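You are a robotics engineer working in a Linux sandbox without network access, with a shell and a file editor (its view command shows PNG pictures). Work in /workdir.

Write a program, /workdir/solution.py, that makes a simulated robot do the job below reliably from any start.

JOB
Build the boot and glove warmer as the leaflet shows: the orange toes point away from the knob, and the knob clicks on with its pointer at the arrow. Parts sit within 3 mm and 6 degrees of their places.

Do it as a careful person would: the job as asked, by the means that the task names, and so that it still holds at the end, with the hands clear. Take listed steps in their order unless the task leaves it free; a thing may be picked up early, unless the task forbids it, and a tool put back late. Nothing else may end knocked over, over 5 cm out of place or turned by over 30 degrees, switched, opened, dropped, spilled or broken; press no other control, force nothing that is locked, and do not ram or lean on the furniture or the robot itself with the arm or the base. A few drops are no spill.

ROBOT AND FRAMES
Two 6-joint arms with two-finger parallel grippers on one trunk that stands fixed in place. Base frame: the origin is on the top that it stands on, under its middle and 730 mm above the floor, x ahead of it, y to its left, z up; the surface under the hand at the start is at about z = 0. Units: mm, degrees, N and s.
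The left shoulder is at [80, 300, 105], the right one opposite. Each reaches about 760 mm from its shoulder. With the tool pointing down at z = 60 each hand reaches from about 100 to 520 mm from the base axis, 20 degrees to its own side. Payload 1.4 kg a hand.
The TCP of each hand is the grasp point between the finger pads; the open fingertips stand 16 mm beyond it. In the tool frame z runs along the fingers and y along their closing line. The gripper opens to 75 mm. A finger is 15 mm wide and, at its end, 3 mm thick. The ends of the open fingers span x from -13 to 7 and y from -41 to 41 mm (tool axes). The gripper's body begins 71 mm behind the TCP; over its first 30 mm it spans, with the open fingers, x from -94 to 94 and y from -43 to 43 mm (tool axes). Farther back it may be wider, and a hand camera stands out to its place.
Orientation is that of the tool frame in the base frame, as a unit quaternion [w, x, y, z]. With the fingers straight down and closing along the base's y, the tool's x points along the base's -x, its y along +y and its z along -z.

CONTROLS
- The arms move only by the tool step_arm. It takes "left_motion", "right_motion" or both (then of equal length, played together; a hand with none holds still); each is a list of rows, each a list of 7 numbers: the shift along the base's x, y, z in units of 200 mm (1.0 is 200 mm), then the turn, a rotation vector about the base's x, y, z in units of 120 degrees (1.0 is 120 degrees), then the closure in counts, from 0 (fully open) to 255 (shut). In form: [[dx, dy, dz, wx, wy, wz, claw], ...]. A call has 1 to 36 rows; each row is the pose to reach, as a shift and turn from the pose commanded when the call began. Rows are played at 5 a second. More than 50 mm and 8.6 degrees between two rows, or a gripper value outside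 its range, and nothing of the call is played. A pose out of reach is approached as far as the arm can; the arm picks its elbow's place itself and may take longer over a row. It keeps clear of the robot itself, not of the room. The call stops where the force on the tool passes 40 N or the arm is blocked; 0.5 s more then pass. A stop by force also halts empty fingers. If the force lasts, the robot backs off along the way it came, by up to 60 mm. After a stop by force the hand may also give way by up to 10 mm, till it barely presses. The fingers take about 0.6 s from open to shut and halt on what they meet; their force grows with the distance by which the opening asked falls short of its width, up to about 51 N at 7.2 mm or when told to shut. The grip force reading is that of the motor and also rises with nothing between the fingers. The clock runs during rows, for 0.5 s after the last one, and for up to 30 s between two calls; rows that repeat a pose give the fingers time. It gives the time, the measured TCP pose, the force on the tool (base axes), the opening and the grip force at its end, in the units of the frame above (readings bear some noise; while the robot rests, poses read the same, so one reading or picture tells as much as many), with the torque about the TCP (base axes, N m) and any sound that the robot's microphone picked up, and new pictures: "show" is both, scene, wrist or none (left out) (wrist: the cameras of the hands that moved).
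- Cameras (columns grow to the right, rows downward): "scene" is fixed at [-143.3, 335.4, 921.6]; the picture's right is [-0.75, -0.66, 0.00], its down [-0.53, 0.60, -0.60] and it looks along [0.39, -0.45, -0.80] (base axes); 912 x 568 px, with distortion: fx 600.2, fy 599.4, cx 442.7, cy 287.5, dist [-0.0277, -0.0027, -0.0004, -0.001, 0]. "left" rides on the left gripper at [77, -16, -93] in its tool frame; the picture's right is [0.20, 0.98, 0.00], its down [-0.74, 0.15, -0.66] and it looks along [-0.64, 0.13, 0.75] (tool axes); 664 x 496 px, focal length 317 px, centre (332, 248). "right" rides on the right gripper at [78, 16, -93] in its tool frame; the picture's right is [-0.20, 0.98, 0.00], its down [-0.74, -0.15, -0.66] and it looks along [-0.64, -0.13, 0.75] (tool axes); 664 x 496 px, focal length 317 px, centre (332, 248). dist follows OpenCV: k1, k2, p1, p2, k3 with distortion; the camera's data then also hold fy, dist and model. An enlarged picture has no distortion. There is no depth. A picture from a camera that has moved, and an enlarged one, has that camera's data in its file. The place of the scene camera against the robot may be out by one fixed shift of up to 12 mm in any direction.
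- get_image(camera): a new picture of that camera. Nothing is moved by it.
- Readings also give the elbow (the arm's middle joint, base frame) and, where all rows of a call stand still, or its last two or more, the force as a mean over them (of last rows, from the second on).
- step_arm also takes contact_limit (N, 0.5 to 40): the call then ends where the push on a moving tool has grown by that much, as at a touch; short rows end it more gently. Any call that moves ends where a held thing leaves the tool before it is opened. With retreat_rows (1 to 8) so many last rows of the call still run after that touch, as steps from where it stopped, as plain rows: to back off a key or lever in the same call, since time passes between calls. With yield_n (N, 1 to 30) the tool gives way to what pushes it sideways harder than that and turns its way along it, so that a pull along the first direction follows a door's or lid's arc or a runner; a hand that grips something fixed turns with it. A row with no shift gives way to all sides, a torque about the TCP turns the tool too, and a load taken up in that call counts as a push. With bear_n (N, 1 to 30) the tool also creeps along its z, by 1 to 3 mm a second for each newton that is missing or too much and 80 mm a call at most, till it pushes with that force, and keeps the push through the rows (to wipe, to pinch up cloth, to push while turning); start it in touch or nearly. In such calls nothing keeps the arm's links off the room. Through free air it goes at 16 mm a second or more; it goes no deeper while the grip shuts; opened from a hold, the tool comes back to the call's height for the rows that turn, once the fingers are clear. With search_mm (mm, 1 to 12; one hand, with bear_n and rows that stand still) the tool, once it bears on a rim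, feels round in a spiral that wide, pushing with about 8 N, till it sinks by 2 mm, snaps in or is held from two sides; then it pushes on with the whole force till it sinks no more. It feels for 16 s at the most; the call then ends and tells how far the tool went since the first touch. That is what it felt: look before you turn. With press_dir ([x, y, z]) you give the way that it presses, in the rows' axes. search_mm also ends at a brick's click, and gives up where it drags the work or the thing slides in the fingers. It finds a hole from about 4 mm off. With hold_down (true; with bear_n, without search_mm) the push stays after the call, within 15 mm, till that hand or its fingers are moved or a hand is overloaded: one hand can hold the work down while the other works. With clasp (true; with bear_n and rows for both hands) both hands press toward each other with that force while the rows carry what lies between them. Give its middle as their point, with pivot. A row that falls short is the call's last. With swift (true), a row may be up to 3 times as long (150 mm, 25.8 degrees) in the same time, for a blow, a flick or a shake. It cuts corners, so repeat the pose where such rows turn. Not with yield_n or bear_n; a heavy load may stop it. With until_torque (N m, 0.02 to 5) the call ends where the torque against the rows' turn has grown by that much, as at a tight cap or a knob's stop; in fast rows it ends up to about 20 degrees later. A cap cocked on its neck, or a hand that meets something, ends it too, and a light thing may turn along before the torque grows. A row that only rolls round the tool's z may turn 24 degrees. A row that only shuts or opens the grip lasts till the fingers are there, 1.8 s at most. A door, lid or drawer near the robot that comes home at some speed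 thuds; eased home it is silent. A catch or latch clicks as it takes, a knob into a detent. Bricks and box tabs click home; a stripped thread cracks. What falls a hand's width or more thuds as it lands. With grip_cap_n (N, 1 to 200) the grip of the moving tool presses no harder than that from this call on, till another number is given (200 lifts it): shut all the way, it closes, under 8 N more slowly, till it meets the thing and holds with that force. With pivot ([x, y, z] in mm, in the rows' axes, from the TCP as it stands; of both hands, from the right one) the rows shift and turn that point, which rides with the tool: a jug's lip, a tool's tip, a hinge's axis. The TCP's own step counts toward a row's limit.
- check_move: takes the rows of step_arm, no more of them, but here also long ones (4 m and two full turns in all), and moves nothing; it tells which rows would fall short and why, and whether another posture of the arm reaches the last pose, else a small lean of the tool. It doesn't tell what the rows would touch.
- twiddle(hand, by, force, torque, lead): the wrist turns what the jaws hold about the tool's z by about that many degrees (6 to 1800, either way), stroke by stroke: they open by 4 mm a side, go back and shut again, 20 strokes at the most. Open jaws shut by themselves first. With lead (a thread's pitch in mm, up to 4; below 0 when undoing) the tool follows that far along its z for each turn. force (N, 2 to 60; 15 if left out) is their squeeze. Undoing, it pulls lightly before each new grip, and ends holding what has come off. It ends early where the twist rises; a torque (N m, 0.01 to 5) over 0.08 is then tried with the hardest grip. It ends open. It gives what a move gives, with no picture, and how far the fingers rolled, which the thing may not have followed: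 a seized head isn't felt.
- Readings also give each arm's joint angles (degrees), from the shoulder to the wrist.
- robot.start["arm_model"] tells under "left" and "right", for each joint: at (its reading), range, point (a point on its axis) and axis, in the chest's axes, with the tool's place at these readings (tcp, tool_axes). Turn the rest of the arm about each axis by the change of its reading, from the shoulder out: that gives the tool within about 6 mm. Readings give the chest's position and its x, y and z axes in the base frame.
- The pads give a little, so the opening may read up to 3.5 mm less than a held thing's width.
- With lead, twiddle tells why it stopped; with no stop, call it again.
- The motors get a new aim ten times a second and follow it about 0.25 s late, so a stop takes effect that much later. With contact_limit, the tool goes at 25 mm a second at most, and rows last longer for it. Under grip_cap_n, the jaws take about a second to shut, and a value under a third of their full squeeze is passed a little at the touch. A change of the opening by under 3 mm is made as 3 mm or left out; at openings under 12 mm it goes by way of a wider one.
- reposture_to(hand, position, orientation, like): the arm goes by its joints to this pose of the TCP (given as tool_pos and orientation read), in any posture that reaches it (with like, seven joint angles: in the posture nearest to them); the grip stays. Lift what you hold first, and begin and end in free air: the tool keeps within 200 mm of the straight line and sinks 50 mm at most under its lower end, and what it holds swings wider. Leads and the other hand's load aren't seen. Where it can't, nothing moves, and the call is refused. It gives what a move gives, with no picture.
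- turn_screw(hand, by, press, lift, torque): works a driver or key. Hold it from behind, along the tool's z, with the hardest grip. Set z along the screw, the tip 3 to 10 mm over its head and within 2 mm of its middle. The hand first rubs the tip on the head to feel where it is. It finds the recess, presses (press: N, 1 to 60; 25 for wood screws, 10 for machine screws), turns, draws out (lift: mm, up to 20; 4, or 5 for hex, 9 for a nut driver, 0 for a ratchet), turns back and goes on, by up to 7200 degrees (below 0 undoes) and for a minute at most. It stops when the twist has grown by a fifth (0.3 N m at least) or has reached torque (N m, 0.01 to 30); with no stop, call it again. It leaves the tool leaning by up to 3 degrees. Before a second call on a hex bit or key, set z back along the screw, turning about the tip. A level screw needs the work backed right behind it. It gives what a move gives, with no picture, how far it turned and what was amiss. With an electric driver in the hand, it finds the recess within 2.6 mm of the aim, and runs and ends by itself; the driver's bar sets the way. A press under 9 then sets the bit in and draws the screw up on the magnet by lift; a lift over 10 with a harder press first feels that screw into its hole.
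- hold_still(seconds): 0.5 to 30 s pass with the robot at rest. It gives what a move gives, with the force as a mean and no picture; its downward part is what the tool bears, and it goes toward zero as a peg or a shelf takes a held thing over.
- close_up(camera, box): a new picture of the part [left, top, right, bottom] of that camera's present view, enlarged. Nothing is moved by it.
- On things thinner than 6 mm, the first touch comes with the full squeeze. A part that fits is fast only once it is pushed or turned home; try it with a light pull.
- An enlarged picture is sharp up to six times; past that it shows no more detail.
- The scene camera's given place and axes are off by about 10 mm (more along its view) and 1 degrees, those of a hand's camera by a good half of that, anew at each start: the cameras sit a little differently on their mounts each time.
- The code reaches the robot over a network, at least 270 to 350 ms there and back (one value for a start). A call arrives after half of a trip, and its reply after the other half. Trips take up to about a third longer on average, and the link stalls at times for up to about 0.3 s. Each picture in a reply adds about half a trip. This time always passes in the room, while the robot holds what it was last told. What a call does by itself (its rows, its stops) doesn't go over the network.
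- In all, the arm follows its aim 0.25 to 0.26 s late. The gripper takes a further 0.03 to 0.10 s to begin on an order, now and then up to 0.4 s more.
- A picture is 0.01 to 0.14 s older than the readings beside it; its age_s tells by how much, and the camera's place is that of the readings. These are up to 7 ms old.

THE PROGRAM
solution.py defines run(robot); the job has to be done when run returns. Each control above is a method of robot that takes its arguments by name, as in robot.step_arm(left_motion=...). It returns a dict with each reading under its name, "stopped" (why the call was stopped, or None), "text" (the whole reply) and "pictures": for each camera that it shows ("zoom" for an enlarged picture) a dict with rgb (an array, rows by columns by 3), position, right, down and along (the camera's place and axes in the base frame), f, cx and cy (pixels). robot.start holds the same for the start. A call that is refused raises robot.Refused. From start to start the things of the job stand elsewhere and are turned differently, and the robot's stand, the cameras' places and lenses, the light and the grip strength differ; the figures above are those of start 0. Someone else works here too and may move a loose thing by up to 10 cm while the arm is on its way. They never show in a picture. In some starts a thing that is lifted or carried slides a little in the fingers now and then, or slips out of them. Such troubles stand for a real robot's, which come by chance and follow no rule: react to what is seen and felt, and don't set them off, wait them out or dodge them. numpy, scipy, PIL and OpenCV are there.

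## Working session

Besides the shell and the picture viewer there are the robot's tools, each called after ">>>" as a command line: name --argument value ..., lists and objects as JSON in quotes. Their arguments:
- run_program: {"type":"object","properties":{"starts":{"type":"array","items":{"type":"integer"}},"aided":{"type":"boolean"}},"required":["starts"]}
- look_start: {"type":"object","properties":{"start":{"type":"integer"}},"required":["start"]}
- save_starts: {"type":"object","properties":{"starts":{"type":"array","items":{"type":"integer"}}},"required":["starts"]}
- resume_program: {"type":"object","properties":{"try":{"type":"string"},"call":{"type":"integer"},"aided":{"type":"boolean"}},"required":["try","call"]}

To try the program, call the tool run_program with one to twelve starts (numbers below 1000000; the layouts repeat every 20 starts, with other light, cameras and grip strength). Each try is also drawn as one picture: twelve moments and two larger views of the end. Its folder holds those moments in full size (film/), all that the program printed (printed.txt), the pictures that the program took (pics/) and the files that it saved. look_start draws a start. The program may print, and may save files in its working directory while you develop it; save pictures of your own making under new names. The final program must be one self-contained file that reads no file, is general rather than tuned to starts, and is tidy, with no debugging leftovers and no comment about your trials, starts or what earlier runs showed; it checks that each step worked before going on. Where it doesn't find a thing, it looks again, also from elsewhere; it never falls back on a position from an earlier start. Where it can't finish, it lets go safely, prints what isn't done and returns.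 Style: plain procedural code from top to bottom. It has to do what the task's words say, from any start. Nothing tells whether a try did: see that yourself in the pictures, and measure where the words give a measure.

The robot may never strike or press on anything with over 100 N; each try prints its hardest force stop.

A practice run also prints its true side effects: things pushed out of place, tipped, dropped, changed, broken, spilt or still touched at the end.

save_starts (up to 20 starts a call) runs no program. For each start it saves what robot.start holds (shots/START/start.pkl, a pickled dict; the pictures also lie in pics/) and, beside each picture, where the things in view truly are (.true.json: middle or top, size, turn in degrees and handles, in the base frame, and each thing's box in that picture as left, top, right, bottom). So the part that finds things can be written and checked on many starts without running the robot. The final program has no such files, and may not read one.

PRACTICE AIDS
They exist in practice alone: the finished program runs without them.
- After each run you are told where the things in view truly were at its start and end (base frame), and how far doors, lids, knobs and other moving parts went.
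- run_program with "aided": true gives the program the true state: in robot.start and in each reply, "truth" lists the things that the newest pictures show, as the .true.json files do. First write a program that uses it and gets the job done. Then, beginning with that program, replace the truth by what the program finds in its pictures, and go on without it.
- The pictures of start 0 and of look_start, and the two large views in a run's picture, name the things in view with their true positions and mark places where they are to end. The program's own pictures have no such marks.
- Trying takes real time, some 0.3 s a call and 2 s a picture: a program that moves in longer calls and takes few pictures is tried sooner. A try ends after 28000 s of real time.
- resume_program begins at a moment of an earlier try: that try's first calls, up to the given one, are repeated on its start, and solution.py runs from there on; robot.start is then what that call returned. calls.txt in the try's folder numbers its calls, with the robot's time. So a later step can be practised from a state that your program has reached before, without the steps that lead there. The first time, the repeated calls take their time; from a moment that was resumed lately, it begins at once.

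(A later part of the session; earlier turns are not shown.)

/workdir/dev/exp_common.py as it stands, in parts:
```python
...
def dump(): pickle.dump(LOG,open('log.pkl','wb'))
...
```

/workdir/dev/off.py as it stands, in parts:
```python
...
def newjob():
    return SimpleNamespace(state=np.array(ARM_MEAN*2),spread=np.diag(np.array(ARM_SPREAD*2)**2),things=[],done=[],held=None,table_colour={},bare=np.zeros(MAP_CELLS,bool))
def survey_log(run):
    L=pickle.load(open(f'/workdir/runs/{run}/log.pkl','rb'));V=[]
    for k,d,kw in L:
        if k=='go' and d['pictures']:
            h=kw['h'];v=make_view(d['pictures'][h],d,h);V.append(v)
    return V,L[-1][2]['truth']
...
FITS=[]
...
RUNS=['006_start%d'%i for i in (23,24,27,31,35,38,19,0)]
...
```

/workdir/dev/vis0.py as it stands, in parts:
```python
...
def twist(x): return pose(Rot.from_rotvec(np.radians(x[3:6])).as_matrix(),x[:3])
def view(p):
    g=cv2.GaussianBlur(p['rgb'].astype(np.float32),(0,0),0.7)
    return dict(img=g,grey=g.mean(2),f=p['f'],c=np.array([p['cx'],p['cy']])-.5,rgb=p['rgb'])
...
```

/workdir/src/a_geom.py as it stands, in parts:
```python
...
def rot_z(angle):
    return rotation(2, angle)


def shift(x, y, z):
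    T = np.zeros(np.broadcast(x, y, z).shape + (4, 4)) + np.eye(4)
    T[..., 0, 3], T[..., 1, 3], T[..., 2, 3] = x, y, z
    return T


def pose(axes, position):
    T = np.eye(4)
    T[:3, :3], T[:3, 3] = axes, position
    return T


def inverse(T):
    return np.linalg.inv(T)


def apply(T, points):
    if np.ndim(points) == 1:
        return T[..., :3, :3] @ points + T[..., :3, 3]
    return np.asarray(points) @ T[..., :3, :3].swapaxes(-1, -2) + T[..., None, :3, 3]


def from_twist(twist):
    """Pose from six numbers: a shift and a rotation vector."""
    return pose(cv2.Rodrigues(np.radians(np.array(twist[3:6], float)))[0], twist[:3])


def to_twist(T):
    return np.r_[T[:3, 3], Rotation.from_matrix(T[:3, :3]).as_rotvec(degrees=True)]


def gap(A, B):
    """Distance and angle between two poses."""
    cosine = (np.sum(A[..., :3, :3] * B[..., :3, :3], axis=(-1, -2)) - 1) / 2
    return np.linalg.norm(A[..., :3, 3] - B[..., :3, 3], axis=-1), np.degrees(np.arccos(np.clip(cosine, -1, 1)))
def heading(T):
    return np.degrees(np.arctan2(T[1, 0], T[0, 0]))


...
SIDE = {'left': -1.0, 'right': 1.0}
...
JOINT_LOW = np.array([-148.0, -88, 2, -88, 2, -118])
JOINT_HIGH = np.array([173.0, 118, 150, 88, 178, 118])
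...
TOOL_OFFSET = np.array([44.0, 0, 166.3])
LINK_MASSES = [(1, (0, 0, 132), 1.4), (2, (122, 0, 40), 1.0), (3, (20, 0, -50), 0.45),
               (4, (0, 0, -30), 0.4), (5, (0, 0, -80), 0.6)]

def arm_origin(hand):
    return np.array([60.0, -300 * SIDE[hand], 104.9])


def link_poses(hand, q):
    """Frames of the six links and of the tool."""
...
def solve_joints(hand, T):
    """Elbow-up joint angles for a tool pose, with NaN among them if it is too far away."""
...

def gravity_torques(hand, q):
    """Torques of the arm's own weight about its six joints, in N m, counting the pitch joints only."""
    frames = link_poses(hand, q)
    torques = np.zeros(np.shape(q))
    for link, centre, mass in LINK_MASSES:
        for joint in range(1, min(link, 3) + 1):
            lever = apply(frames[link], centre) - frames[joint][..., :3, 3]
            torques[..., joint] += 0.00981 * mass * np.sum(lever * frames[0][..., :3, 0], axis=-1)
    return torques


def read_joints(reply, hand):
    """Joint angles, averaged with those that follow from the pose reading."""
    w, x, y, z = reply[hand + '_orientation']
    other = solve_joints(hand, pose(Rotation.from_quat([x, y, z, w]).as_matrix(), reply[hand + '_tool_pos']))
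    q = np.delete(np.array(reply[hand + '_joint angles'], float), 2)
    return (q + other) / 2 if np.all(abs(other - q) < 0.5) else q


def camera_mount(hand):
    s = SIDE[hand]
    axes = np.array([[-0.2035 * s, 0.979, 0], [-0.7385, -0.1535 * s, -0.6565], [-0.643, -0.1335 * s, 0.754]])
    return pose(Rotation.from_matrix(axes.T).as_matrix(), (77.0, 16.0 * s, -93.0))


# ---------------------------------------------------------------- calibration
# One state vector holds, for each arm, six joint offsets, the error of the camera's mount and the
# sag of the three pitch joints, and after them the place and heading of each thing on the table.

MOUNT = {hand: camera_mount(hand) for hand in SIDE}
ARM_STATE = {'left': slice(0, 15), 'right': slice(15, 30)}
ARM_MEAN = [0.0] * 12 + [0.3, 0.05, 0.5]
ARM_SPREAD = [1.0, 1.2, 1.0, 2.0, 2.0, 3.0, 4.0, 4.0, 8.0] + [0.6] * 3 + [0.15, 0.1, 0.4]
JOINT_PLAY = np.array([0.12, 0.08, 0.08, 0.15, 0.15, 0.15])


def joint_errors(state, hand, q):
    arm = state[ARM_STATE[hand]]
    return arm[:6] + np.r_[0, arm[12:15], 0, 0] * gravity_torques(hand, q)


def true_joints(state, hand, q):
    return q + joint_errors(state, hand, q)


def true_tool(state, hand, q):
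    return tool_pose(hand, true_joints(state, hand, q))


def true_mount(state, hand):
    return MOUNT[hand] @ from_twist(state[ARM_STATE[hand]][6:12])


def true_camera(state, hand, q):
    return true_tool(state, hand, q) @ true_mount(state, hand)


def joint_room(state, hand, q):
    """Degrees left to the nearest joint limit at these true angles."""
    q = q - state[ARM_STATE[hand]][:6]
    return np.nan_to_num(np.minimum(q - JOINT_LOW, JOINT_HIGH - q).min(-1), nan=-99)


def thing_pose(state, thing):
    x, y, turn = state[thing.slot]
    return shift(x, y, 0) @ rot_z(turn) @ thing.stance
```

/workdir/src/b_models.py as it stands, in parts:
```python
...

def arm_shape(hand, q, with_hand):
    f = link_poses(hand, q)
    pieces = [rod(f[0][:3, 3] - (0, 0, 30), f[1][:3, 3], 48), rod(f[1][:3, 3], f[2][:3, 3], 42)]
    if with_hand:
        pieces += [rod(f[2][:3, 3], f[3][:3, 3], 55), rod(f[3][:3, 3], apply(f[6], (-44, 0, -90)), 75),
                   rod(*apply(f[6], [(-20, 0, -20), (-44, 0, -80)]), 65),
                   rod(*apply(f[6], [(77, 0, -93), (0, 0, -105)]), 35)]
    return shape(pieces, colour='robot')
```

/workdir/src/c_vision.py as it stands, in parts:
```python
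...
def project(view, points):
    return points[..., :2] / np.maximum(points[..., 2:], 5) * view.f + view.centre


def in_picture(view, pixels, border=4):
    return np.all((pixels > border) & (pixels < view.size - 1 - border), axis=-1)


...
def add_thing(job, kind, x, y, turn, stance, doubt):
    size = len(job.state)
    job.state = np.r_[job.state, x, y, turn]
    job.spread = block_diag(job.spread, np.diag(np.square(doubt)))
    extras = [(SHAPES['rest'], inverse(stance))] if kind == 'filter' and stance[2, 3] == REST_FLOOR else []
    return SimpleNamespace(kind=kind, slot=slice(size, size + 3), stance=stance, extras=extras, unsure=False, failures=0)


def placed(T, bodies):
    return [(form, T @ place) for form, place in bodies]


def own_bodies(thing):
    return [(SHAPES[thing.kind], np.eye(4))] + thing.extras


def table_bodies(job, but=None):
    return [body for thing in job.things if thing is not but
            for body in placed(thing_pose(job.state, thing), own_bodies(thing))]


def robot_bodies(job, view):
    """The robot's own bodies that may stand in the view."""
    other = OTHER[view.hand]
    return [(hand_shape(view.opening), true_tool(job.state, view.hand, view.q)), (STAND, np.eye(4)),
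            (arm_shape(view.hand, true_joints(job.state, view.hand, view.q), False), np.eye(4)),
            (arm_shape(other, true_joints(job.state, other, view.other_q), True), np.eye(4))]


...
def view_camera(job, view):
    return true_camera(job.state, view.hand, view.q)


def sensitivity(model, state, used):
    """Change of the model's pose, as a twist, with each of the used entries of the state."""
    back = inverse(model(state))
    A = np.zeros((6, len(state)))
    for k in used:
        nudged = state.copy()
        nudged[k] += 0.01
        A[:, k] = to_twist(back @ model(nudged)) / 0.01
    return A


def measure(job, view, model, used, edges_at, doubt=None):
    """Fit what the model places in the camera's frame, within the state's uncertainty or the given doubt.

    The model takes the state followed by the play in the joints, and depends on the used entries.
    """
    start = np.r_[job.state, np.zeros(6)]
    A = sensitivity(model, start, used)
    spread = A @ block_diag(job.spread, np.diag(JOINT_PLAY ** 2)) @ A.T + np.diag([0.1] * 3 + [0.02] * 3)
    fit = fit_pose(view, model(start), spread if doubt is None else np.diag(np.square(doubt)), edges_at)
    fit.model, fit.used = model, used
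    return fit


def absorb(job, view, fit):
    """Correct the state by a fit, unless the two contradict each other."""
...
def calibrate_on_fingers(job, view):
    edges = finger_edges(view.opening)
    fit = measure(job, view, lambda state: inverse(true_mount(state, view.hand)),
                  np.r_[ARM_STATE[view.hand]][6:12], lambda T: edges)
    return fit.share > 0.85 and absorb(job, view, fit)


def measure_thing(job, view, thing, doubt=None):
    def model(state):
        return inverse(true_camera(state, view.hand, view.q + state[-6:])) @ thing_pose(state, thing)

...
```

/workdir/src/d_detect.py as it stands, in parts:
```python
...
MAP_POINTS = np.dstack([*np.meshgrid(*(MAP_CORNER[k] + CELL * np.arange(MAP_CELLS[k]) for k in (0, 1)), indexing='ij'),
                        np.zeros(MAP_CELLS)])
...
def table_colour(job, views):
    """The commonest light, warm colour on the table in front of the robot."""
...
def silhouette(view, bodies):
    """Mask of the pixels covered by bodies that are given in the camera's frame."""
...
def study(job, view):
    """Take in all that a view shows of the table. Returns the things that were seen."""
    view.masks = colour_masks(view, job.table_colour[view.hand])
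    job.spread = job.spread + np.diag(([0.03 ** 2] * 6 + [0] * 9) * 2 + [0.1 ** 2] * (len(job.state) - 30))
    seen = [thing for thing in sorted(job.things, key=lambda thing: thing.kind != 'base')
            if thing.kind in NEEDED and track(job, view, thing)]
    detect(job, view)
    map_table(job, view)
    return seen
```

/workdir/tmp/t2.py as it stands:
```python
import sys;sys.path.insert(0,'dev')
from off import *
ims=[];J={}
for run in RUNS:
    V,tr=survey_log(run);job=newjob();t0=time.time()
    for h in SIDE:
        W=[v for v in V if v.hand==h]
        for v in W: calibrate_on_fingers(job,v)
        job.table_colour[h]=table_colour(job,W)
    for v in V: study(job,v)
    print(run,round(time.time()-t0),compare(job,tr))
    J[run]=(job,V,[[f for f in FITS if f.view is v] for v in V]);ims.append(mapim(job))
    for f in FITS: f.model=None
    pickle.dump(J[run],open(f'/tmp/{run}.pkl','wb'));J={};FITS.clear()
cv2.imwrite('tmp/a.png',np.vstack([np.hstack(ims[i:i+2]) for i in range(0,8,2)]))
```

View /workdir/tmp/b.png

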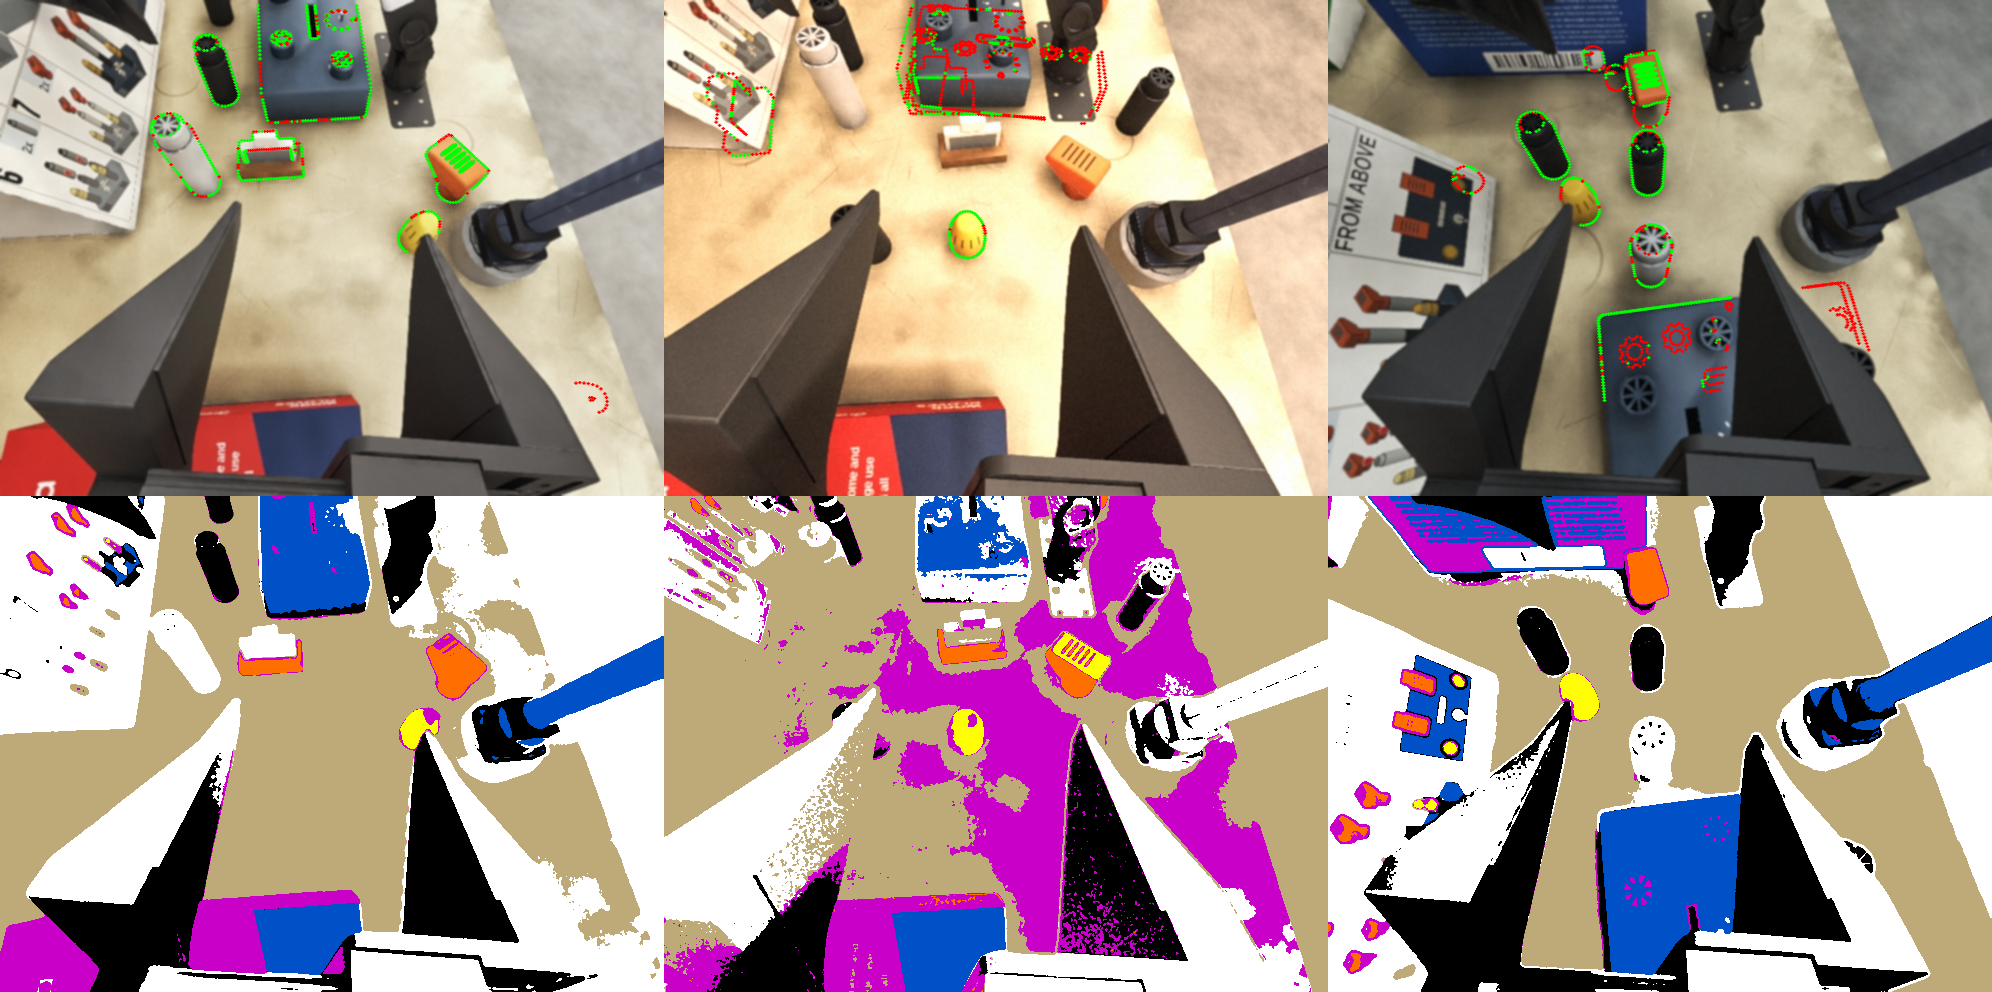

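```bash
cd /workdir && cat > tmp/t4.py <<'E'
import sys;sys.path.insert(0,'dev')
from off import *
from scipy.optimize import least_squares
OUT={}
for run in RUNS:
    V,tr=survey_log(run);job=newjob();Q=[v.q.copy() for v in V];FF=[]
    for v in V:
        if calibrate_on_fingers(job,v): FF.append((v.hand,FITS[-1].pose,FITS[-1].information))
    for p in map(true_part,tr):
        if p and p.kind!='rest': job.things.append(add_thing(job,p.kind,*p.pose[:2,3],heading(p.pose),shift(0,0,p.pose[2,3]),(.3,.3,.3 if p.kind in('base','filter','boot nozzle') else 99)))
    truth=job.state.copy()
    for i in (1,2,7,8,4,10): 
        f=measure_thing(job,V[i],[t for t in job.things if t.kind=='base'][0])
        if f.share>.7 and f.count>100: absorb(job,V[i],f)
    for rep in range(2):
      obs=[]
      for i,(v,q) in enumerate(zip(V,Q)):
        v.q=q.copy()
        for t in job.things[::-1]:
            if np.linalg.norm(view_camera(job,v)[:2,3]-job.state[t.slot][:2])>480: continue
            f=measure_thing(job,v,t,(5,5,5,1,1,1) if rep else None)
            if f.share>.72 and f.count>30:
                if rep: obs.append((i,v.hand,q,t.kind,thing_pose(truth,t),f.pose,f.information,f.pull))
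                else: absorb(job,v,f)
    print(run,len(obs),job.state[:6],job.state[12:15],job.state[15:21],job.state[27:30])
    OUT[run]=(job.state,obs,FF,[v.q for v in V],job.things)
pickle.dump(OUT,open('tmp/obs.pkl','wb'))
E
python3 tmp/t4.py; cat > tmp/t5.py <<'E'
import sys;sys.path.insert(0,'dev')
from off import *
from scipy.optimize import least_squares
OUT=pickle.load(open('tmp/obs.pkl','rb'))
def root(I):
    w,U=np.linalg.eigh(I);return np.sqrt(np.maximum(w,0))[:,None]*U.T
for extra in (0,1):
  print('extra',extra)
  for run,(state,obs,FF,Q,_) in OUT.items():
    for h in SIDE:
        O=[o for o in obs if o[1]==h];F=[f for f in FF if f[0]==h][:3];R=[root(o[6]) for o in O];RF=[root(f[2]) for f in F]
        def res(x):
            s=state.copy();s[ARM_STATE[h]]=x[:15];r=[];C={}
            for o,Rt in zip(O,R):
                if o[0] not in C: C[o[0]]=inverse(from_twist(x[15:21]*extra)@true_camera(s,h,o[2]))
                r.append(Rt@to_twist(inverse(o[5])@C[o[0]]@o[4]))
            for f,Rt in zip(F,RF): r.append(Rt@to_twist(inverse(f[1])@inverse(true_mount(s,h))))
            return np.r_[np.concatenate(r),(x[:15]-ARM_MEAN)/ARM_SPREAD,x[15:]/[5,5,5,1,1,1]]
        s=least_squares(res,np.r_[state[ARM_STATE[h]],np.zeros(6)],loss='soft_l1',f_scale=3)
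        print(run[9:],h[0],len(O),'chi/obs %.1f'%(2*s.cost/len(O)),s.x[:6],s.x[12:15].round(2).tolist(),s.x[15:] if extra else '')
E
python3 tmp/t5.py
```

```text
006_start23 27 [-1.2 -0.9 -1.1  2.5 -0.8  0.3] [ 0.3 -0.   0.6] [-5.6  1.3 -1.   0.6 -1.  -2.9] [ 0.7 -0.   0.5]
006_start24 37 [ 0.7 -0.9 -0.1 -0.7  2.1 -0.4] [0.3 0.  0.7] [ 2.1 -4.4  1.7 -5.9  2.5  1.1] [0.1 0.2 0.2]
006_start27 35 [-0.6  0.5 -1.   2.3  0.8 -3.3] [ 0.6 -0.   0.4] [-0.2 -2.1  0.4 -1.  -0.1 -0.3] [0.2 0.1 0.4]
006_start31 28 [-0.7 -1.1 -0.3  1.4  0.9  3.7] [0.3 0.  0.7] [-1.4  1.3 -1.4 -0.5 -0.6  5.5] [ 0.2 -0.   0.6]
006_start35 36 [-1.1 -0.8  0.5  1.1 -1.9  0.4] [ 0.3 -0.   0.1] [ 0.1  0.4 -1.   0.7  0.1 -4.6] [ 0.6 -0.   0.4]
006_start38 38 [ 1.3 -1.  -0.6 -0.6  3.9  0.5] [0.3 0.  0.4] [ 2.  -0.8  0.5  1.2  2.6  0.7] [ 0.1  0.  -0.2]
006_start19 33 [-2.8 -0.2 -0.9  3.7 -4.2 -2.4] [ 0.3 -0.   0.9] [-0.6  1.1 -1.3  3.3  1.2 -0.4] [ 0.5  0.1 -0.2]
006_start0 38 [ 0.3 -0.2 -0.1  0.9  2.3  1.7] [0.3 0.  0.3] [ 0.  -1.9 -0.1 -1.1 -0.8 -6.2] [ 0.6 -0.   0.7]
extra 0
23 l 11 chi/obs 26.0 [-0.6 -2.3  0.6 -0.3 -0.4  1.8] [0.45, -0.02, 0.47] 
23 r 16 chi/obs 101.0 [-3.5  0.7 -1.3  5.4 -0.3 -0.9] [0.09, 0.09, -7.45] 
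24 l 23 chi/obs 91.9 [ 0.9  0.3 -0.6  0.2  2.3 -0.1] [-0.16, -0.15, 0.42] 
24 r 14 chi/obs 51.8 [ 1.  -1.2  0.4 -0.9 -0.3 -0.4] [0.21, 0.05, -0.85] 
27 l 26 chi/obs 305.0 [-1.6 -2.4 27.6 -2.1 -0.5 -4.4] [1.78, -5.16, 3.95] 
27 r 9 chi/obs 33.6 [-0.1 -2.9 -0.5 -0.2 -0.1 -0.3] [0.8, 0.19, 0.77] 
31 l 10 chi/obs 22.6 [ 0.3 -2.2  0.7 -1.   1.7  5.5] [0.31, 0.03, 0.57] 
31 r 18 chi/obs 147.1 [ -0.7   0.4 -10.8   2.6  -0.    6.8] [-0.1, 1.95, -3.09] 
35 l 25 chi/obs 165.5 [-0.8 -0.6 14.3 -1.  -2.2  0.7] [0.72, -2.6, 1.14] 
35 r 11 chi/obs 11.0 [ 0.2  0.2 -0.6  0.4  0.  -3.4] [0.48, 0.03, 0.13] 
38 l 11 chi/obs 35.7 [ 1.2 -0.2 -0.8 -0.3  3.   0.7] [0.08, 0.16, -0.11] 
38 r 27 chi/obs 187.9 [-0.1 -1.8 22.6 -2.1  1.3 -2.7] [1.22, -4.23, 2.93] 
19 l 11 chi/obs 100.7 [-2.  -0.3  4.1 -1.  -4.7  1.8] [-0.34, -0.54, 0.38] 
19 r 22 chi/obs 169.9 [-1.2  1.3 16.4 -0.8  0.1 -0.6] [-0.05, -2.91, 1.87] 
0 l 11 chi/obs 54.5 [ 0.5  3.3  1.8 -1.2  1.9  2.3] [-1.88, 0.0, -1.42] 
0 r 27 chi/obs 230.7 [ -0.4  -2.1 -10.2   1.5  -0.5  -6.2] [0.26, 1.63, 0.13] 
extra 1
23 l 11 chi/obs 18.9 [-0.2 -0.5 -0.  -0.1 -0.9  2.2] [0.3, 0.03, 0.07] [ 1.8  4.5 -0.   0.4 -0.4  0. ]
23 r 16 chi/obs 28.6 [ 1.8  1.4 -2.2 -1.   3.1  4.6] [-0.59, 0.02, 0.42] [-7.6  2.8 -8.4 -0.1 -1.7  0.2]
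24 l 23 chi/obs 22.7 [ 0.1  0.  -0.1 -0.5  2.1 -0.7] [0.03, 0.07, -0.15] [-0.6 -4.3 -1.8 -0.2 -1.2 -0.1]
24 r 14 chi/obs 9.3 [ 0.5 -0.5 -0.5 -2.3  1.7 -3. ] [0.32, -0.01, 0.02] [-7.1  9.3 -0.7  0.9 -1.1 -0.6]
27 l 26 chi/obs 34.8 [-0.4 -0.6  0.1  2.4  1.4 -2.1] [0.17, 0.09, 0.34] [ 6.9 -1.1  1.6 -0.3 -0.3 -1. ]
27 r 9 chi/obs 7.5 [ 0.   0.6  0.3 -2.1 -0.2 -0.4] [0.22, 0.07, 0.18] [-2.5  0.3  0.7  0.4 -1.5 -0.5]
31 l 10 chi/obs 19.2 [ 0.1 -1.5  0.2 -0.2  1.2  5.7] [0.23, 0.05, 0.37] [ 1.1  2.8 -2.4  0.4 -0.3 -0.2]
31 r 18 chi/obs 20.3 [ 0.5  0.6 -1.3 -0.   0.2  7.3] [0.13, 0.02, 0.32] [-1.5 -6.1 -4.7 -0.  -1.  -0.1]
35 l 25 chi/obs 30.8 [-0.8 -0.9  1.5  1.3 -1.7  0.5] [0.19, -0.06, -0.3] [ 6.   2.3  1.3  0.1 -0.6 -0.3]
35 r 11 chi/obs 6.1 [-1.  -0.8  0.   1.8  0.2 -4.1] [0.53, 0.07, 0.13] [ 7.7  4.2 -3.2  0.2 -1.6  0.7]
38 l 11 chi/obs 23.9 [ 0.3 -1.9  0.1  0.1  3.6 -0.4] [0.21, 0.03, 0.39] [-0.6 -4.1 -0.3 -0.   0.3 -0.4]
38 r 27 chi/obs 35.4 [ 0.  -0.4 -0.1  1.3  2.5 -0.7] [0.13, 0.1, 0.21] [ 3.4  1.6 -1.3  0.2 -0.6  0.8]
19 l 11 chi/obs 17.1 [-1.3 -0.9 -0.2  1.3 -4.3  1.4] [0.29, 0.07, 0.52] [ 7.3  6.4 -0.5  0.5 -0.6  0. ]
19 r 22 chi/obs 14.8 [-0.7 -1.   1.5  3.7  1.4  0.8] [0.59, -0.13, 0.16] [10.7 -1.6  0.4  0.3 -0.4  1.1]
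0 l 11 chi/obs 5.5 [-0.2 -0.1  0.8  1.1  2.3  2. ] [0.25, 0.07, -0.16] [ 4.7  0.5  0.2 -0.2 -1.3 -0.8]
0 r 27 chi/obs 26.4 [ 0.  -0.9  0.5 -2.5 -0.3 -6.7] [0.17, 0.12, 0.0] [-3.8  6.8  2.2  0.1 -0.5 -0.5]
```

```bash
cd /workdir && cat > tmp/t6.py <<'E'
import sys;sys.path.insert(0,'dev')
from off import *
from scipy.optimize import least_squares
OUT=pickle.load(open('tmp/obs.pkl','rb'))
def root(I):
    w,U=np.linalg.eigh(I);return np.sqrt(np.maximum(w,0))[:,None]*U.T
# camera pose of each view from all its observations
DATA=[];per={}
for run,(state,obs,FF,Q,_) in OUT.items():
    for h in SIDE:
        D=[]
        for i in sorted({o[0] for o in obs if o[1]==h}):
            O=[o for o in obs if o[0]==i]
            if len(O)<3: continue
            R=[root(o[6]) for o in O];C0=true_camera(state,h,O[0][2])
            f=lambda x:np.concatenate([Rt@to_twist(inverse(o[5])@inverse(C0@from_twist(x))@o[4]) for o,Rt in zip(O,R)])
            s=least_squares(f,np.zeros(6),loss='soft_l1',f_scale=2);C=C0@from_twist(s.x);D.append((O[0][2],C,root(s.jac.T@s.jac)))
            for o,r in zip(O,s.fun.reshape(-1,6)): per.setdefault(o[3],[]).append(r@r)
        DATA.append((run,h,D,[f for f in FF if f[0]==h][:3]))
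print({k:np.percentile(v,[50,90]).round(1).tolist() for k,v in per.items()},[len(d[2]) for d in DATA])
def model(x,h,q,use):
    e=x[15:]*use
    qq=q+x[:6]+np.r_[0,x[12:15],0,0]*gravity_torques(h,q)+e[6:12]*(q-[0,0,90,0,90,0])/100
    F=link_poses(h,qq);o=arm_origin(h)
    T=F[-1].copy();T[:3,3]+=F[1][:3,2]*e[12]+F[2][:3,0]*e[13]+F[0][:3,1]*e[14]
    return shift(*o)@from_twist(e[:6])@shift(*-o)@T@from_twist(np.r_[e[15:18],0,0,0])@MOUNT[h]@from_twist(x[6:12])
for name,idx in dict(none=[],trans=[0,1,2],tilt=[3,4],both=[0,1,2,3,4],gear=range(6,12),links=[12,13,14],tool=[15,16,17],bothgear=range(12),bothlinks=[0,1,2,3,4,12,13,14],bothtool=[0,1,2,3,4,15,16,17]).items():
    use=np.zeros(18);use[list(idx)]=1;tot=[];X=[]
    for run,h,D,F in DATA:
        if len(D)<3: continue
        RF=[root(f[2]) for f in F]
        def res(x):
            r=[Rt@to_twist(inverse(C)@model(x,h,q,use)) for q,C,Rt in D]
            r+=[Rt@to_twist(inverse(f[1])@inverse(MOUNT[h]@from_twist(x[6:12]))) for f,Rt in zip(F,RF)]
            return np.r_[np.concatenate(r),(x[:15]-ARM_MEAN)/ARM_SPREAD,x[15:]/np.r_[5,5,5,1,1,1,[1]*6,[3]*6]]
        s=least_squares(res,np.r_[ARM_MEAN,np.zeros(18)]);tot.append(2*s.cost);X.append(s.x)
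    X=np.array(X);print(name,np.array(tot).round(0),'\n    mean',X.mean(0)[[0,1,2,3,4,5,12,13,14]+[15+i for i in idx]].round(2).tolist(),'\n    std',X.std(0)[[0,1,2,3,4,5,12,13,14]+[15+i for i in idx]].round(2).tolist())
E
python3 tmp/t6.py
```

```text
{'filter': [10.2, 74.2], 'glove nozzle': [5.6, 25.6], 'boot nozzle': [27.6, 51.4], 'long tube': [7.4, 19.1], 'short tube': [12.5, 31.5], 'base': [10.7, 60.5], 'knob': [5.1, 19.4]} [2, 3, 3, 2, 5, 2, 2, 3, 5, 2, 2, 5, 2, 4, 2, 5]
none [ 3186.   799. 17242.  2304.  7924.  7258. 15518. 17596.] 
    mean [-1.38, -0.49, 8.77, -0.28, -0.43, -1.75, 0.86, -1.64, 0.55] 
    std [1.22, 1.39, 12.02, 1.41, 1.11, 4.09, 1.0, 2.12, 1.95]
trans [585. 129. 576. 136. 299. 474. 107. 436.] 
    mean [0.34, -0.74, 0.56, 0.56, 0.9, 0.2, 0.33, -0.07, 0.14, 2.27, 0.2, -0.43] 
    std [0.42, 0.98, 1.42, 1.9, 1.29, 3.91, 0.2, 0.2, 0.23, 8.64, 3.69, 2.65]
tilt [ 2317.   394. 14410.  1921.  3619.  5863.  8787. 10677.] 
    mean [-0.8, -0.25, 7.15, -0.13, 0.08, -0.91, 0.35, -1.27, 0.27, 0.09, -1.57] 
    std [0.7, 1.84, 9.13, 1.06, 1.27, 4.3, 1.08, 1.62, 1.77, 0.79, 1.36]
both [306.  95. 350.  56. 157. 247.  90. 382.] 
    mean [0.52, -0.57, 0.68, 0.33, 1.1, 0.42, 0.19, -0.02, 0.22, 2.46, 0.12, 0.4, 0.04, -0.81] 
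    std [0.79, 0.6, 0.97, 2.16, 1.42, 4.24, 0.32, 0.09, 0.17, 8.6, 3.71, 3.15, 0.28, 0.66]
gear [2218.  162. 3002. 1348. 1355. 1603. 3563. 6723.] 
    mean [-0.13, -0.49, 1.73, -2.34, 0.27, -0.44, 0.46, -0.13, 1.56, 0.13, 0.11, -2.93, 1.87, -1.0, 0.09] 
    std [0.85, 1.72, 3.4, 2.28, 1.13, 3.5, 0.66, 0.29, 1.87, 1.01, 2.34, 6.74, 1.95, 4.5, 0.68]
links [ 2235.   192. 11733.  1696.  6948.  3498. 10685. 15472.] 
    mean [-0.71, -0.44, 1.12, 3.2, 0.17, -0.95, 0.67, -0.9, 0.98, -17.13, -2.26, -1.06] 
    std [0.95, 3.35, 7.41, 7.87, 1.35, 4.85, 0.67, 1.31, 0.86, 32.92, 14.6, 5.34]
tool [1366.  214. 7857.  846. 3579. 3965. 8479. 2454.] 
    mean [-1.33, 0.52, 7.5, 0.61, -0.33, -1.23, 1.02, -1.8, 1.28, -1.38, -0.11, 4.66] 
    std [1.56, 2.09, 16.55, 3.84, 1.07, 3.42, 0.72, 2.74, 2.14, 9.81, 7.49, 13.27]
bothgear [246.  62. 182.  43.  78. 169.  52. 133.] 
    mean [0.32, -0.52, 0.19, -0.22, 1.04, 0.65, 0.14, -0.0, 0.61, 0.42, 0.51, -0.84, 0.05, -0.41, 0.18, -0.41, -0.07, -0.45, 0.4, -0.85, 0.03] 
    std [0.36, 0.23, 0.52, 1.72, 1.44, 4.21, 0.17, 0.06, 0.29, 8.67, 3.54, 2.08, 0.3, 0.58, 0.45, 0.32, 0.92, 0.88, 0.56, 0.36, 0.23]
bothlinks [268.  89. 252.  40. 117. 184.  64. 338.] 
    mean [0.49, -0.8, 0.12, 1.05, 0.98, 0.48, 0.16, 0.03, -0.02, 2.49, 0.7, -1.11, 0.01, -0.84, -0.83, 1.61, -0.25] 
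    std [0.66, 0.38, 0.75, 1.98, 1.48, 4.02, 0.31, 0.07, 0.2, 8.91, 3.13, 3.22, 0.25, 0.74, 1.98, 1.92, 2.56]
bothtool [278.  30. 145.  38.  76. 124.  33. 223.] 
    mean [0.45, -0.41, 0.18, 0.14, 1.06, 0.5, 0.16, 0.05, 0.43, 1.6, -0.1, 0.92, 0.05, -0.67, -1.88, -0.04, -0.36] 
    std [0.68, 0.83, 0.6, 2.27, 1.38, 4.13, 0.28, 0.09, 0.28, 9.26, 3.26, 3.2, 0.25, 0.44, 1.35, 1.08, 2.1]
```

```bash
cd /workdir && python3 - <<'E'
s=open('src/a_geom.py').read()
a=s.index("def from_twist");b=s.index("def gap")
s=s[:a]+'''def from_twist(twist):
    """Pose from six numbers: a shift and a rotation vector."""
    T = shift(twist[..., 0], twist[..., 1], twist[..., 2])
    T[..., :3, :3] = Rotation.from_rotvec(twist[..., 3:], degrees=True).as_matrix()
    return T


def to_twist(T):
    return np.concatenate([T[..., :3, 3], Rotation.from_matrix(T[..., :3, :3]).as_rotvec(degrees=True)], axis=-1)


'''+s[b:]
a=s.index("LINK_MASSES");b=s.index("\n\ndef arm_origin")
s=s[:a]+s[b:]
a=s.index("def gravity_torques");b=s.index("def read_joints")
s=s[:a]+'''def gravity_torques(q):
    """Torques of the arm's own weight about its joints, in N m."""
    upper, fore, wrist = np.moveaxis(np.radians(np.cumsum(q[..., 1:4], axis=-1) - (0, 90, 180)), -1, 0)
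    loads = np.stack([8.2 * np.sin(upper), 4.8 * np.cos(fore - 0.26), -1.5 * np.sin(wrist)], axis=-1)
    return loads @ np.array([[0, 1, 0, 0, 0, 0], [0, 1, 1, 0, 0, 0], [0, 1, 1, 1, 0, 0]])


'''+s[b:]
a=s.index("# ---------------------------------------------------------------- calibration")
s=s[:a]+'''# ---------------------------------------------------------------- calibration
# One state vector holds five groups of six numbers for each arm: the joints' offsets, scale errors
# and sag under load, and the errors in the mounts of the arm and of its camera. After them come
# the place and heading of each thing on the table.

MOUNT = {hand: camera_mount(hand) for hand in SIDE}
ARM_STATE = {'left': slice(0, 30), 'right': slice(30, 60)}
ARM_MEAN = np.ravel([[0] * 6, [0] * 6, [0, 0.2, 0.03, 0.45, 0, 0], [0, 0, 0, 0, -0.3, 0], [0] * 6])
ARM_SPREAD = np.ravel([[0.8, 0.8, 0.8, 2, 2, 4], [0.5] * 6, [0.01, 0.2, 0.1, 0.4, 0.01, 0.01],
                       [9, 6, 4, 0.3, 0.5, 0.01], [4, 4, 8, 0.6, 0.6, 0.6]])
JOINT_PLAY = np.array([0.12, 0.08, 0.08, 0.15, 0.15, 0.15])


def joint_errors(state, hand, q):
    arm = state[..., ARM_STATE[hand]]
    return arm[..., :6] + arm[..., 6:12] * (q - (0, 0, 90, 0, 90, 0)) / 100 + arm[..., 12:18] * gravity_torques(q)


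def arm_error(state, hand):
    origin = arm_origin(hand)
    return shift(*origin) @ from_twist(state[..., ARM_STATE[hand]][..., 18:24]) @ shift(*-origin)


def true_links(state, hand, q):
    """Where the links and the tool truly are at these joint readings."""
    return arm_error(state, hand) @ np.array(link_poses(hand, q + joint_errors(state, hand, q)))


def true_tool(state, hand, q):
    return true_links(state, hand, q)[-1]


def true_mount(state, hand):
    return MOUNT[hand] @ from_twist(state[..., ARM_STATE[hand]][..., 24:])


def true_camera(state, hand, q):
    return true_tool(state, hand, q) @ true_mount(state, hand)


def joints_for(state, hand, T):
    """Joint readings at which the tool truly has the pose T."""
    q = solve_joints(hand, inverse(arm_error(state, hand)) @ T)
    return q - joint_errors(state, hand, q - joint_errors(state, hand, q))


def joint_room(q):
    """Degrees left to the nearest joint limit."""
    return np.nan_to_num(np.minimum(q - JOINT_LOW, JOINT_HIGH - q).min(-1), nan=-99)


def thing_pose(state, thing):
    x, y, turn = np.moveaxis(state[..., thing.slot], -1, 0)
    return shift(x, y, 0) @ rot_z(turn) @ thing.stance


'''
open('src/a_geom.py','w').write(s)
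s=open('src/c_vision.py').read()
a=s.index("    back = inverse(model(state))");b=s.index("def measure(job")
s=s[:a]+'''    A = np.zeros((6, len(state)))
    A[:, used] = to_twist(inverse(model(state)) @ model(state + 0.01 * np.eye(len(state))[used])).T / 0.01
    return A


'''+s[b:]
s=s.replace("np.r_[ARM_STATE[view.hand]][6:12]","np.r_[ARM_STATE[view.hand]][24:]")
s=s.replace("view.q + state[-6:]","view.q + state[..., -6:]")
s=s.replace("arm_shape(view.hand, true_joints(job.state, view.hand, view.q), False)","arm_shape(true_links(job.state, view.hand, view.q), False)")
s=s.replace("arm_shape(other, true_joints(job.state, other, view.other_q), True)","arm_shape(true_links(job.state, other, view.other_q), True)")
open('src/c_vision.py','w').write(s)
s=open('src/b_models.py').read()
s=s.replace("def arm_shape(hand, q, with_hand):\n    f = link_poses(hand, q)\n","def arm_shape(f, with_hand):\n    \"\"\"Generous shape of an arm with the link frames f.\"\"\"\n")
open('src/b_models.py','w').write(s)
s=open('src/d_detect.py').read()
s=s.replace("([0.03 ** 2] * 6 + [0] * 9) * 2 + [0.1 ** 2] * (len(job.state) - 30)","([0.04 ** 2] * 6 + [0] * 24) * 2 + [0.1 ** 2] * (len(job.state) - 60)")
open('src/d_detect.py','w').write(s)
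s=open('dev/off.py').read()
s=s.replace("np.array(ARM_MEAN*2)","np.tile(ARM_MEAN,2)").replace("np.array(ARM_SPREAD*2)","np.tile(ARM_SPREAD,2)")
open('dev/off.py','w').write(s)
E
./build.sh && python3 tmp/t2.py && cat > tmp/col2.py <<'E'
import sys;sys.path.insert(0,'dev')
from off import *
S={};rng=np.random.default_rng(0)
for run in RUNS:
    job,V,F=pickle.load(open(f'/tmp/{run}.pkl','rb'))
    for h in SIDE: print(run,h,job.table_colour[h])
    for v in V:
        t=job.table_colour[v.hand];W=inverse(view_camera(job,v));lg=np.log((v.image+4)/t);ok=v.image.max(2)<248
        if t[0]>235: continue
        R=silhouette(v,placed(W,robot_bodies(job,v)));A=silhouette(v,placed(W,table_bodies(job)))
        for th in job.things:
            B=placed(thing_pose(job.state,th),own_bodies(th))
            for k,b in enumerate(B):
                m=silhouette(v,placed(W,[b]))
                if m.sum()<200: continue
                o=silhouette(v,placed(W,table_bodies(job,th)+[x for x in B if x is not b]))
                if th.kind=='filter' and k: o=silhouette(v,placed(W,table_bodies(job,th)+[B[0]]))
                m=cv2.erode(m&~o&~R,np.ones((7,7)))>0;a=lg[m&ok]
                S.setdefault(th.kind if k==0 else 'rest',[]).append(a[rng.permutation(len(a))[:500]])
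        g=MAP_POINTS[30:190][cv2.erode(cv2.morphologyEx(job.bare.astype('u1'),cv2.MORPH_CLOSE,np.ones((25,25))),np.ones((15,15)))[30:190]>0];g=g[abs(g[:,1])<500]
        c=apply(W,g);u=project(v,c);u=u[(c[:,2]>50)&in_picture(v,u)].astype(int);m=(cv2.dilate(R|A,np.ones((15,15)))==0)&ok
        u=u[m[u[:,1],u[:,0]]];a=lg[u[:,1],u[:,0]];S.setdefault('table',[]).append(a[rng.permutation(len(a))[:1500]])
for k,a in S.items():
    a=np.vstack(a);L=a.mean(1);print(k,len(a),np.percentile(L,[1,10,50,90,99]).round(2).tolist())
    for lo in np.arange(-2.4,.6,.3):
        b=a[(L>=lo)&(L<lo+.3)]
        if len(b)>len(a)*.01: print('    L %.2f %2d%%'%(lo+.15,100*len(b)/len(a)),'red',np.percentile(b[:,0]-b[:,1],[5,50,95]).round(2).tolist(),'g/b',np.percentile(b[:,1]-b[:,2],[5,50,95]).round(2).tolist())
E
python3 tmp/col2.py
```

```text
006_start23 7  sh:8 sh:8 sh:8 sh:6 MISS[long tube [ 367. -127.]] bo:4/1 gl:4 lo:6 bo:5/-1 gl:7 fi:6/1 kn:9 ba:7/-0
006_start24 6  sh:10 sh:9 sh:11 sh:9 lo:10 gl:9 lo:9 bo:11/-1 gl:10 fi:9/0 MISS[knob [458.  62.]] ba:10/0 bo:7/0
006_start27 7  sh:6 sh:3 MISS[short tube [ 330. -141.]] sh:0 lo:8 bo:7/1 gl:7 lo:1 bo:1/-0 gl:1 fi:6/1 MISS[knob [368.  25.]] ba:3/0
006_start31 6  sh:5 MISS[short tube [ -22. -195.]] sh:6 sh:6 lo:7 MISS[boot nozzle [ 72.3 -93.8]] gl:5 lo:2 bo:1/-1 gl:1 fi:2/-1 kn:2 ba:3/-1
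006_start35 5  sh:2 sh:1 sh:9 sh:4 lo:3 bo:1/-0 gl:2 lo:3 bo:9/1 gl:3 fi:2/1 kn:2 ba:2/-0
006_start38 6  sh:5 sh:2 sh:4 sh:7 lo:3 bo:6/-1 gl:2 lo:4 bo:2/-0 gl:3 fi:5/0 kn:4 ba:3/0
006_start19 6  sh:2 sh:7 sh:15 sh:12 lo:7 bo:4/-2 gl:1 lo:10 bo:12/2 gl:8 MISS[filter [226. 212.]] kn:13 ba:9/-1
006_start0 7  sh:2 sh:4 sh:10 sh:8 lo:2 bo:4/0 gl:0 lo:9 bo:10/1 gl:8 fi:1/1 MISS[knob [ 385. -527.]] ba:4/1
006_start23 left [207.1 192.9 156.9]
006_start23 right [198.7 183.1 146.4]
006_start24 left [200.4 182.6 144. ]
006_start24 right [195.1 188.6 156.7]
006_start27 left [174.5 162.2 129.6]
006_start27 right [190.  179.9 149.4]
006_start31 left [169.  141.8 117.3]
006_start31 right [220.6 198.8 155.6]
006_start35 left [181.2 164.2 127.9]
006_start35 right [213.4 194.5 154.8]
006_start38 left [181.7 168.7 132.7]
006_start38 right [188.5 176.8 138.9]
006_start19 left [178.4 173.4 147.1]
006_start19 right [176.7 165.3 135.1]
006_start0 left [188.5 160.1 118.5]
006_start0 right [181.6 158.3 117.8]
rest 11250 [-1.78, -1.18, -0.81, -0.43, -0.04]
    L -1.65  3% red [0.23, 0.27, 0.33] g/b [0.17, 0.25, 0.32]
    L -1.35  4% red [0.24, 0.29, 0.34] g/b [0.15, 0.26, 0.36]
    L -1.05 24% red [0.22, 0.28, 0.34] g/b [0.1, 0.22, 0.32]
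    L -0.75 45% red [0.22, 0.28, 0.34] g/b [0.09, 0.21, 0.3]
    L -0.45 16% red [0.18, 0.24, 0.34] g/b [0.07, 0.17, 0.39]
    L -0.15  4% red [0.15, 0.29, 0.35] g/b [0.09, 0.33, 0.39]
table 134421 [-0.74, -0.21, 0.03, 0.18, 0.31]
    L -0.45  4% red [-0.78, 0.05, 0.23] g/b [-0.78, 0.06, 0.39]
    L -0.15 35% red [-0.01, 0.01, 0.06] g/b [-0.01, 0.02, 0.08]
    L 0.15 56% red [-0.04, -0.01, 0.01] g/b [-0.09, -0.03, 0.02]
    L 0.45  1% red [-0.06, -0.03, 0.04] g/b [-0.11, -0.04, 0.16]
base 27129 [-2.29, -1.45, -0.83, -0.49, -0.08]
    L -1.95  2% red [-0.35, -0.14, -0.04] g/b [-0.46, -0.28, -0.14]
    L -1.65  4% red [-0.33, -0.17, -0.06] g/b [-0.45, -0.27, -0.16]
    L -1.35  8% red [-0.3, -0.2, -0.08] g/b [-0.43, -0.31, -0.2]
    L -1.05 23% red [-0.29, -0.24, -0.15] g/b [-0.42, -0.37, -0.27]
    L -0.75 39% red [-0.28, -0.24, -0.19] g/b [-0.42, -0.38, -0.32]
    L -0.45 17% red [-0.27, -0.23, -0.17] g/b [-0.41, -0.37, -0.24]
    L -0.15  2% red [-0.23, -0.19, -0.12] g/b [-0.32, -0.24, -0.19]
boot nozzle 28967 [-1.58, -1.07, -0.49, -0.2, 0.02]
    L -1.65  1% red [0.53, 0.74, 0.96] g/b [0.14, 0.39, 0.73]
    L -1.35  4% red [0.6, 0.73, 0.88] g/b [0.25, 0.41, 0.66]
    L -1.05 11% red [0.58, 0.75, 0.84] g/b [0.24, 0.44, 0.62]
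    L -0.75 19% red [0.52, 0.72, 0.8] g/b [0.27, 0.46, 0.55]
    L -0.45 39% red [0.35, 0.57, 0.68] g/b [0.24, 0.39, 0.51]
    L -0.15 21% red [0.24, 0.42, 0.55] g/b [0.14, 0.31, 0.43]
    L 0.15  1% red [0.1, 0.28, 0.34] g/b [0.0, 0.1, 0.22]
glove nozzle 25105 [-1.14, -0.81, -0.34, -0.06, 0.09]
    L -1.05  6% red [0.16, 0.24, 0.31] g/b [0.59, 0.75, 1.26]
    L -0.75 16% red [0.15, 0.23, 0.28] g/b [0.55, 0.78, 1.11]
    L -0.45 31% red [0.09, 0.15, 0.22] g/b [0.61, 0.82, 0.92]
    L -0.15 40% red [0.02, 0.06, 0.12] g/b [0.59, 0.76, 0.86]
    L 0.15  4% red [-0.06, 0.01, 0.05] g/b [0.36, 0.55, 0.73]
short tube 57816 [-2.71, -2.04, -1.67, -1.21, -0.79]
    L -2.25  4% red [-0.13, -0.05, 0.04] g/b [-0.29, -0.2, -0.06]
    L -1.95 22% red [-0.1, -0.03, 0.04] g/b [-0.25, -0.14, -0.03]
    L -1.65 40% red [-0.09, -0.03, 0.04] g/b [-0.24, -0.13, -0.03]
    L -1.35 18% red [-0.11, -0.04, 0.02] g/b [-0.26, -0.15, -0.03]
    L -1.05  7% red [-0.11, -0.07, 0.03] g/b [-0.27, -0.21, 0.02]
    L -0.75  1% red [-0.11, -0.07, 0.04] g/b [-0.28, -0.21, 0.07]
long tube 24640 [-1.58, -0.62, -0.14, 0.13, 0.38]
    L -1.05  2% red [-0.12, -0.06, -0.0] g/b [-0.23, -0.18, -0.05]
    L -0.75  6% red [-0.11, -0.06, 0.02] g/b [-0.22, -0.15, -0.04]
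    L -0.45 19% red [-0.1, -0.04, 0.02] g/b [-0.22, -0.13, -0.06]
    L -0.15 41% red [-0.09, -0.05, -0.01] g/b [-0.22, -0.15, -0.09]
    L 0.15 25% red [-0.1, -0.07, -0.0] g/b [-0.23, -0.19, 0.01]
    L 0.45  2% red [-0.12, -0.03, 0.02] g/b [-0.23, -0.02, 0.04]
filter 2566 [-0.48, -0.21, 0.09, 0.33, 0.45]
    L -0.45  3% red [-0.07, -0.06, 0.02] g/b [-0.15, -0.14, -0.03]
    L -0.15 26% red [-0.07, -0.03, -0.0] g/b [-0.16, -0.12, -0.08]
    L 0.15 53% red [-0.07, -0.05, -0.0] g/b [-0.2, -0.15, -0.08]
    L 0.45 15% red [-0.13, -0.07, -0.06] g/b [-0.23, -0.2, -0.13]
knob 5327 [-0.71, -0.2, 0.2, 0.34, 0.37]
    L -0.75  1% red [-0.04, -0.02, 0.38] g/b [-0.13, -0.09, -0.05]
    L -0.45  5% red [-0.06, -0.04, 0.38] g/b [-0.19, -0.11, -0.08]
    L -0.15 13% red [-0.06, -0.03, 0.22] g/b [-0.2, -0.14, -0.09]
    L 0.15 52% red [-0.08, -0.06, 0.02] g/b [-0.21, -0.19, -0.14]
    L 0.45 27% red [-0.08, -0.07, -0.06] g/b [-0.21, -0.19, -0.19]
```

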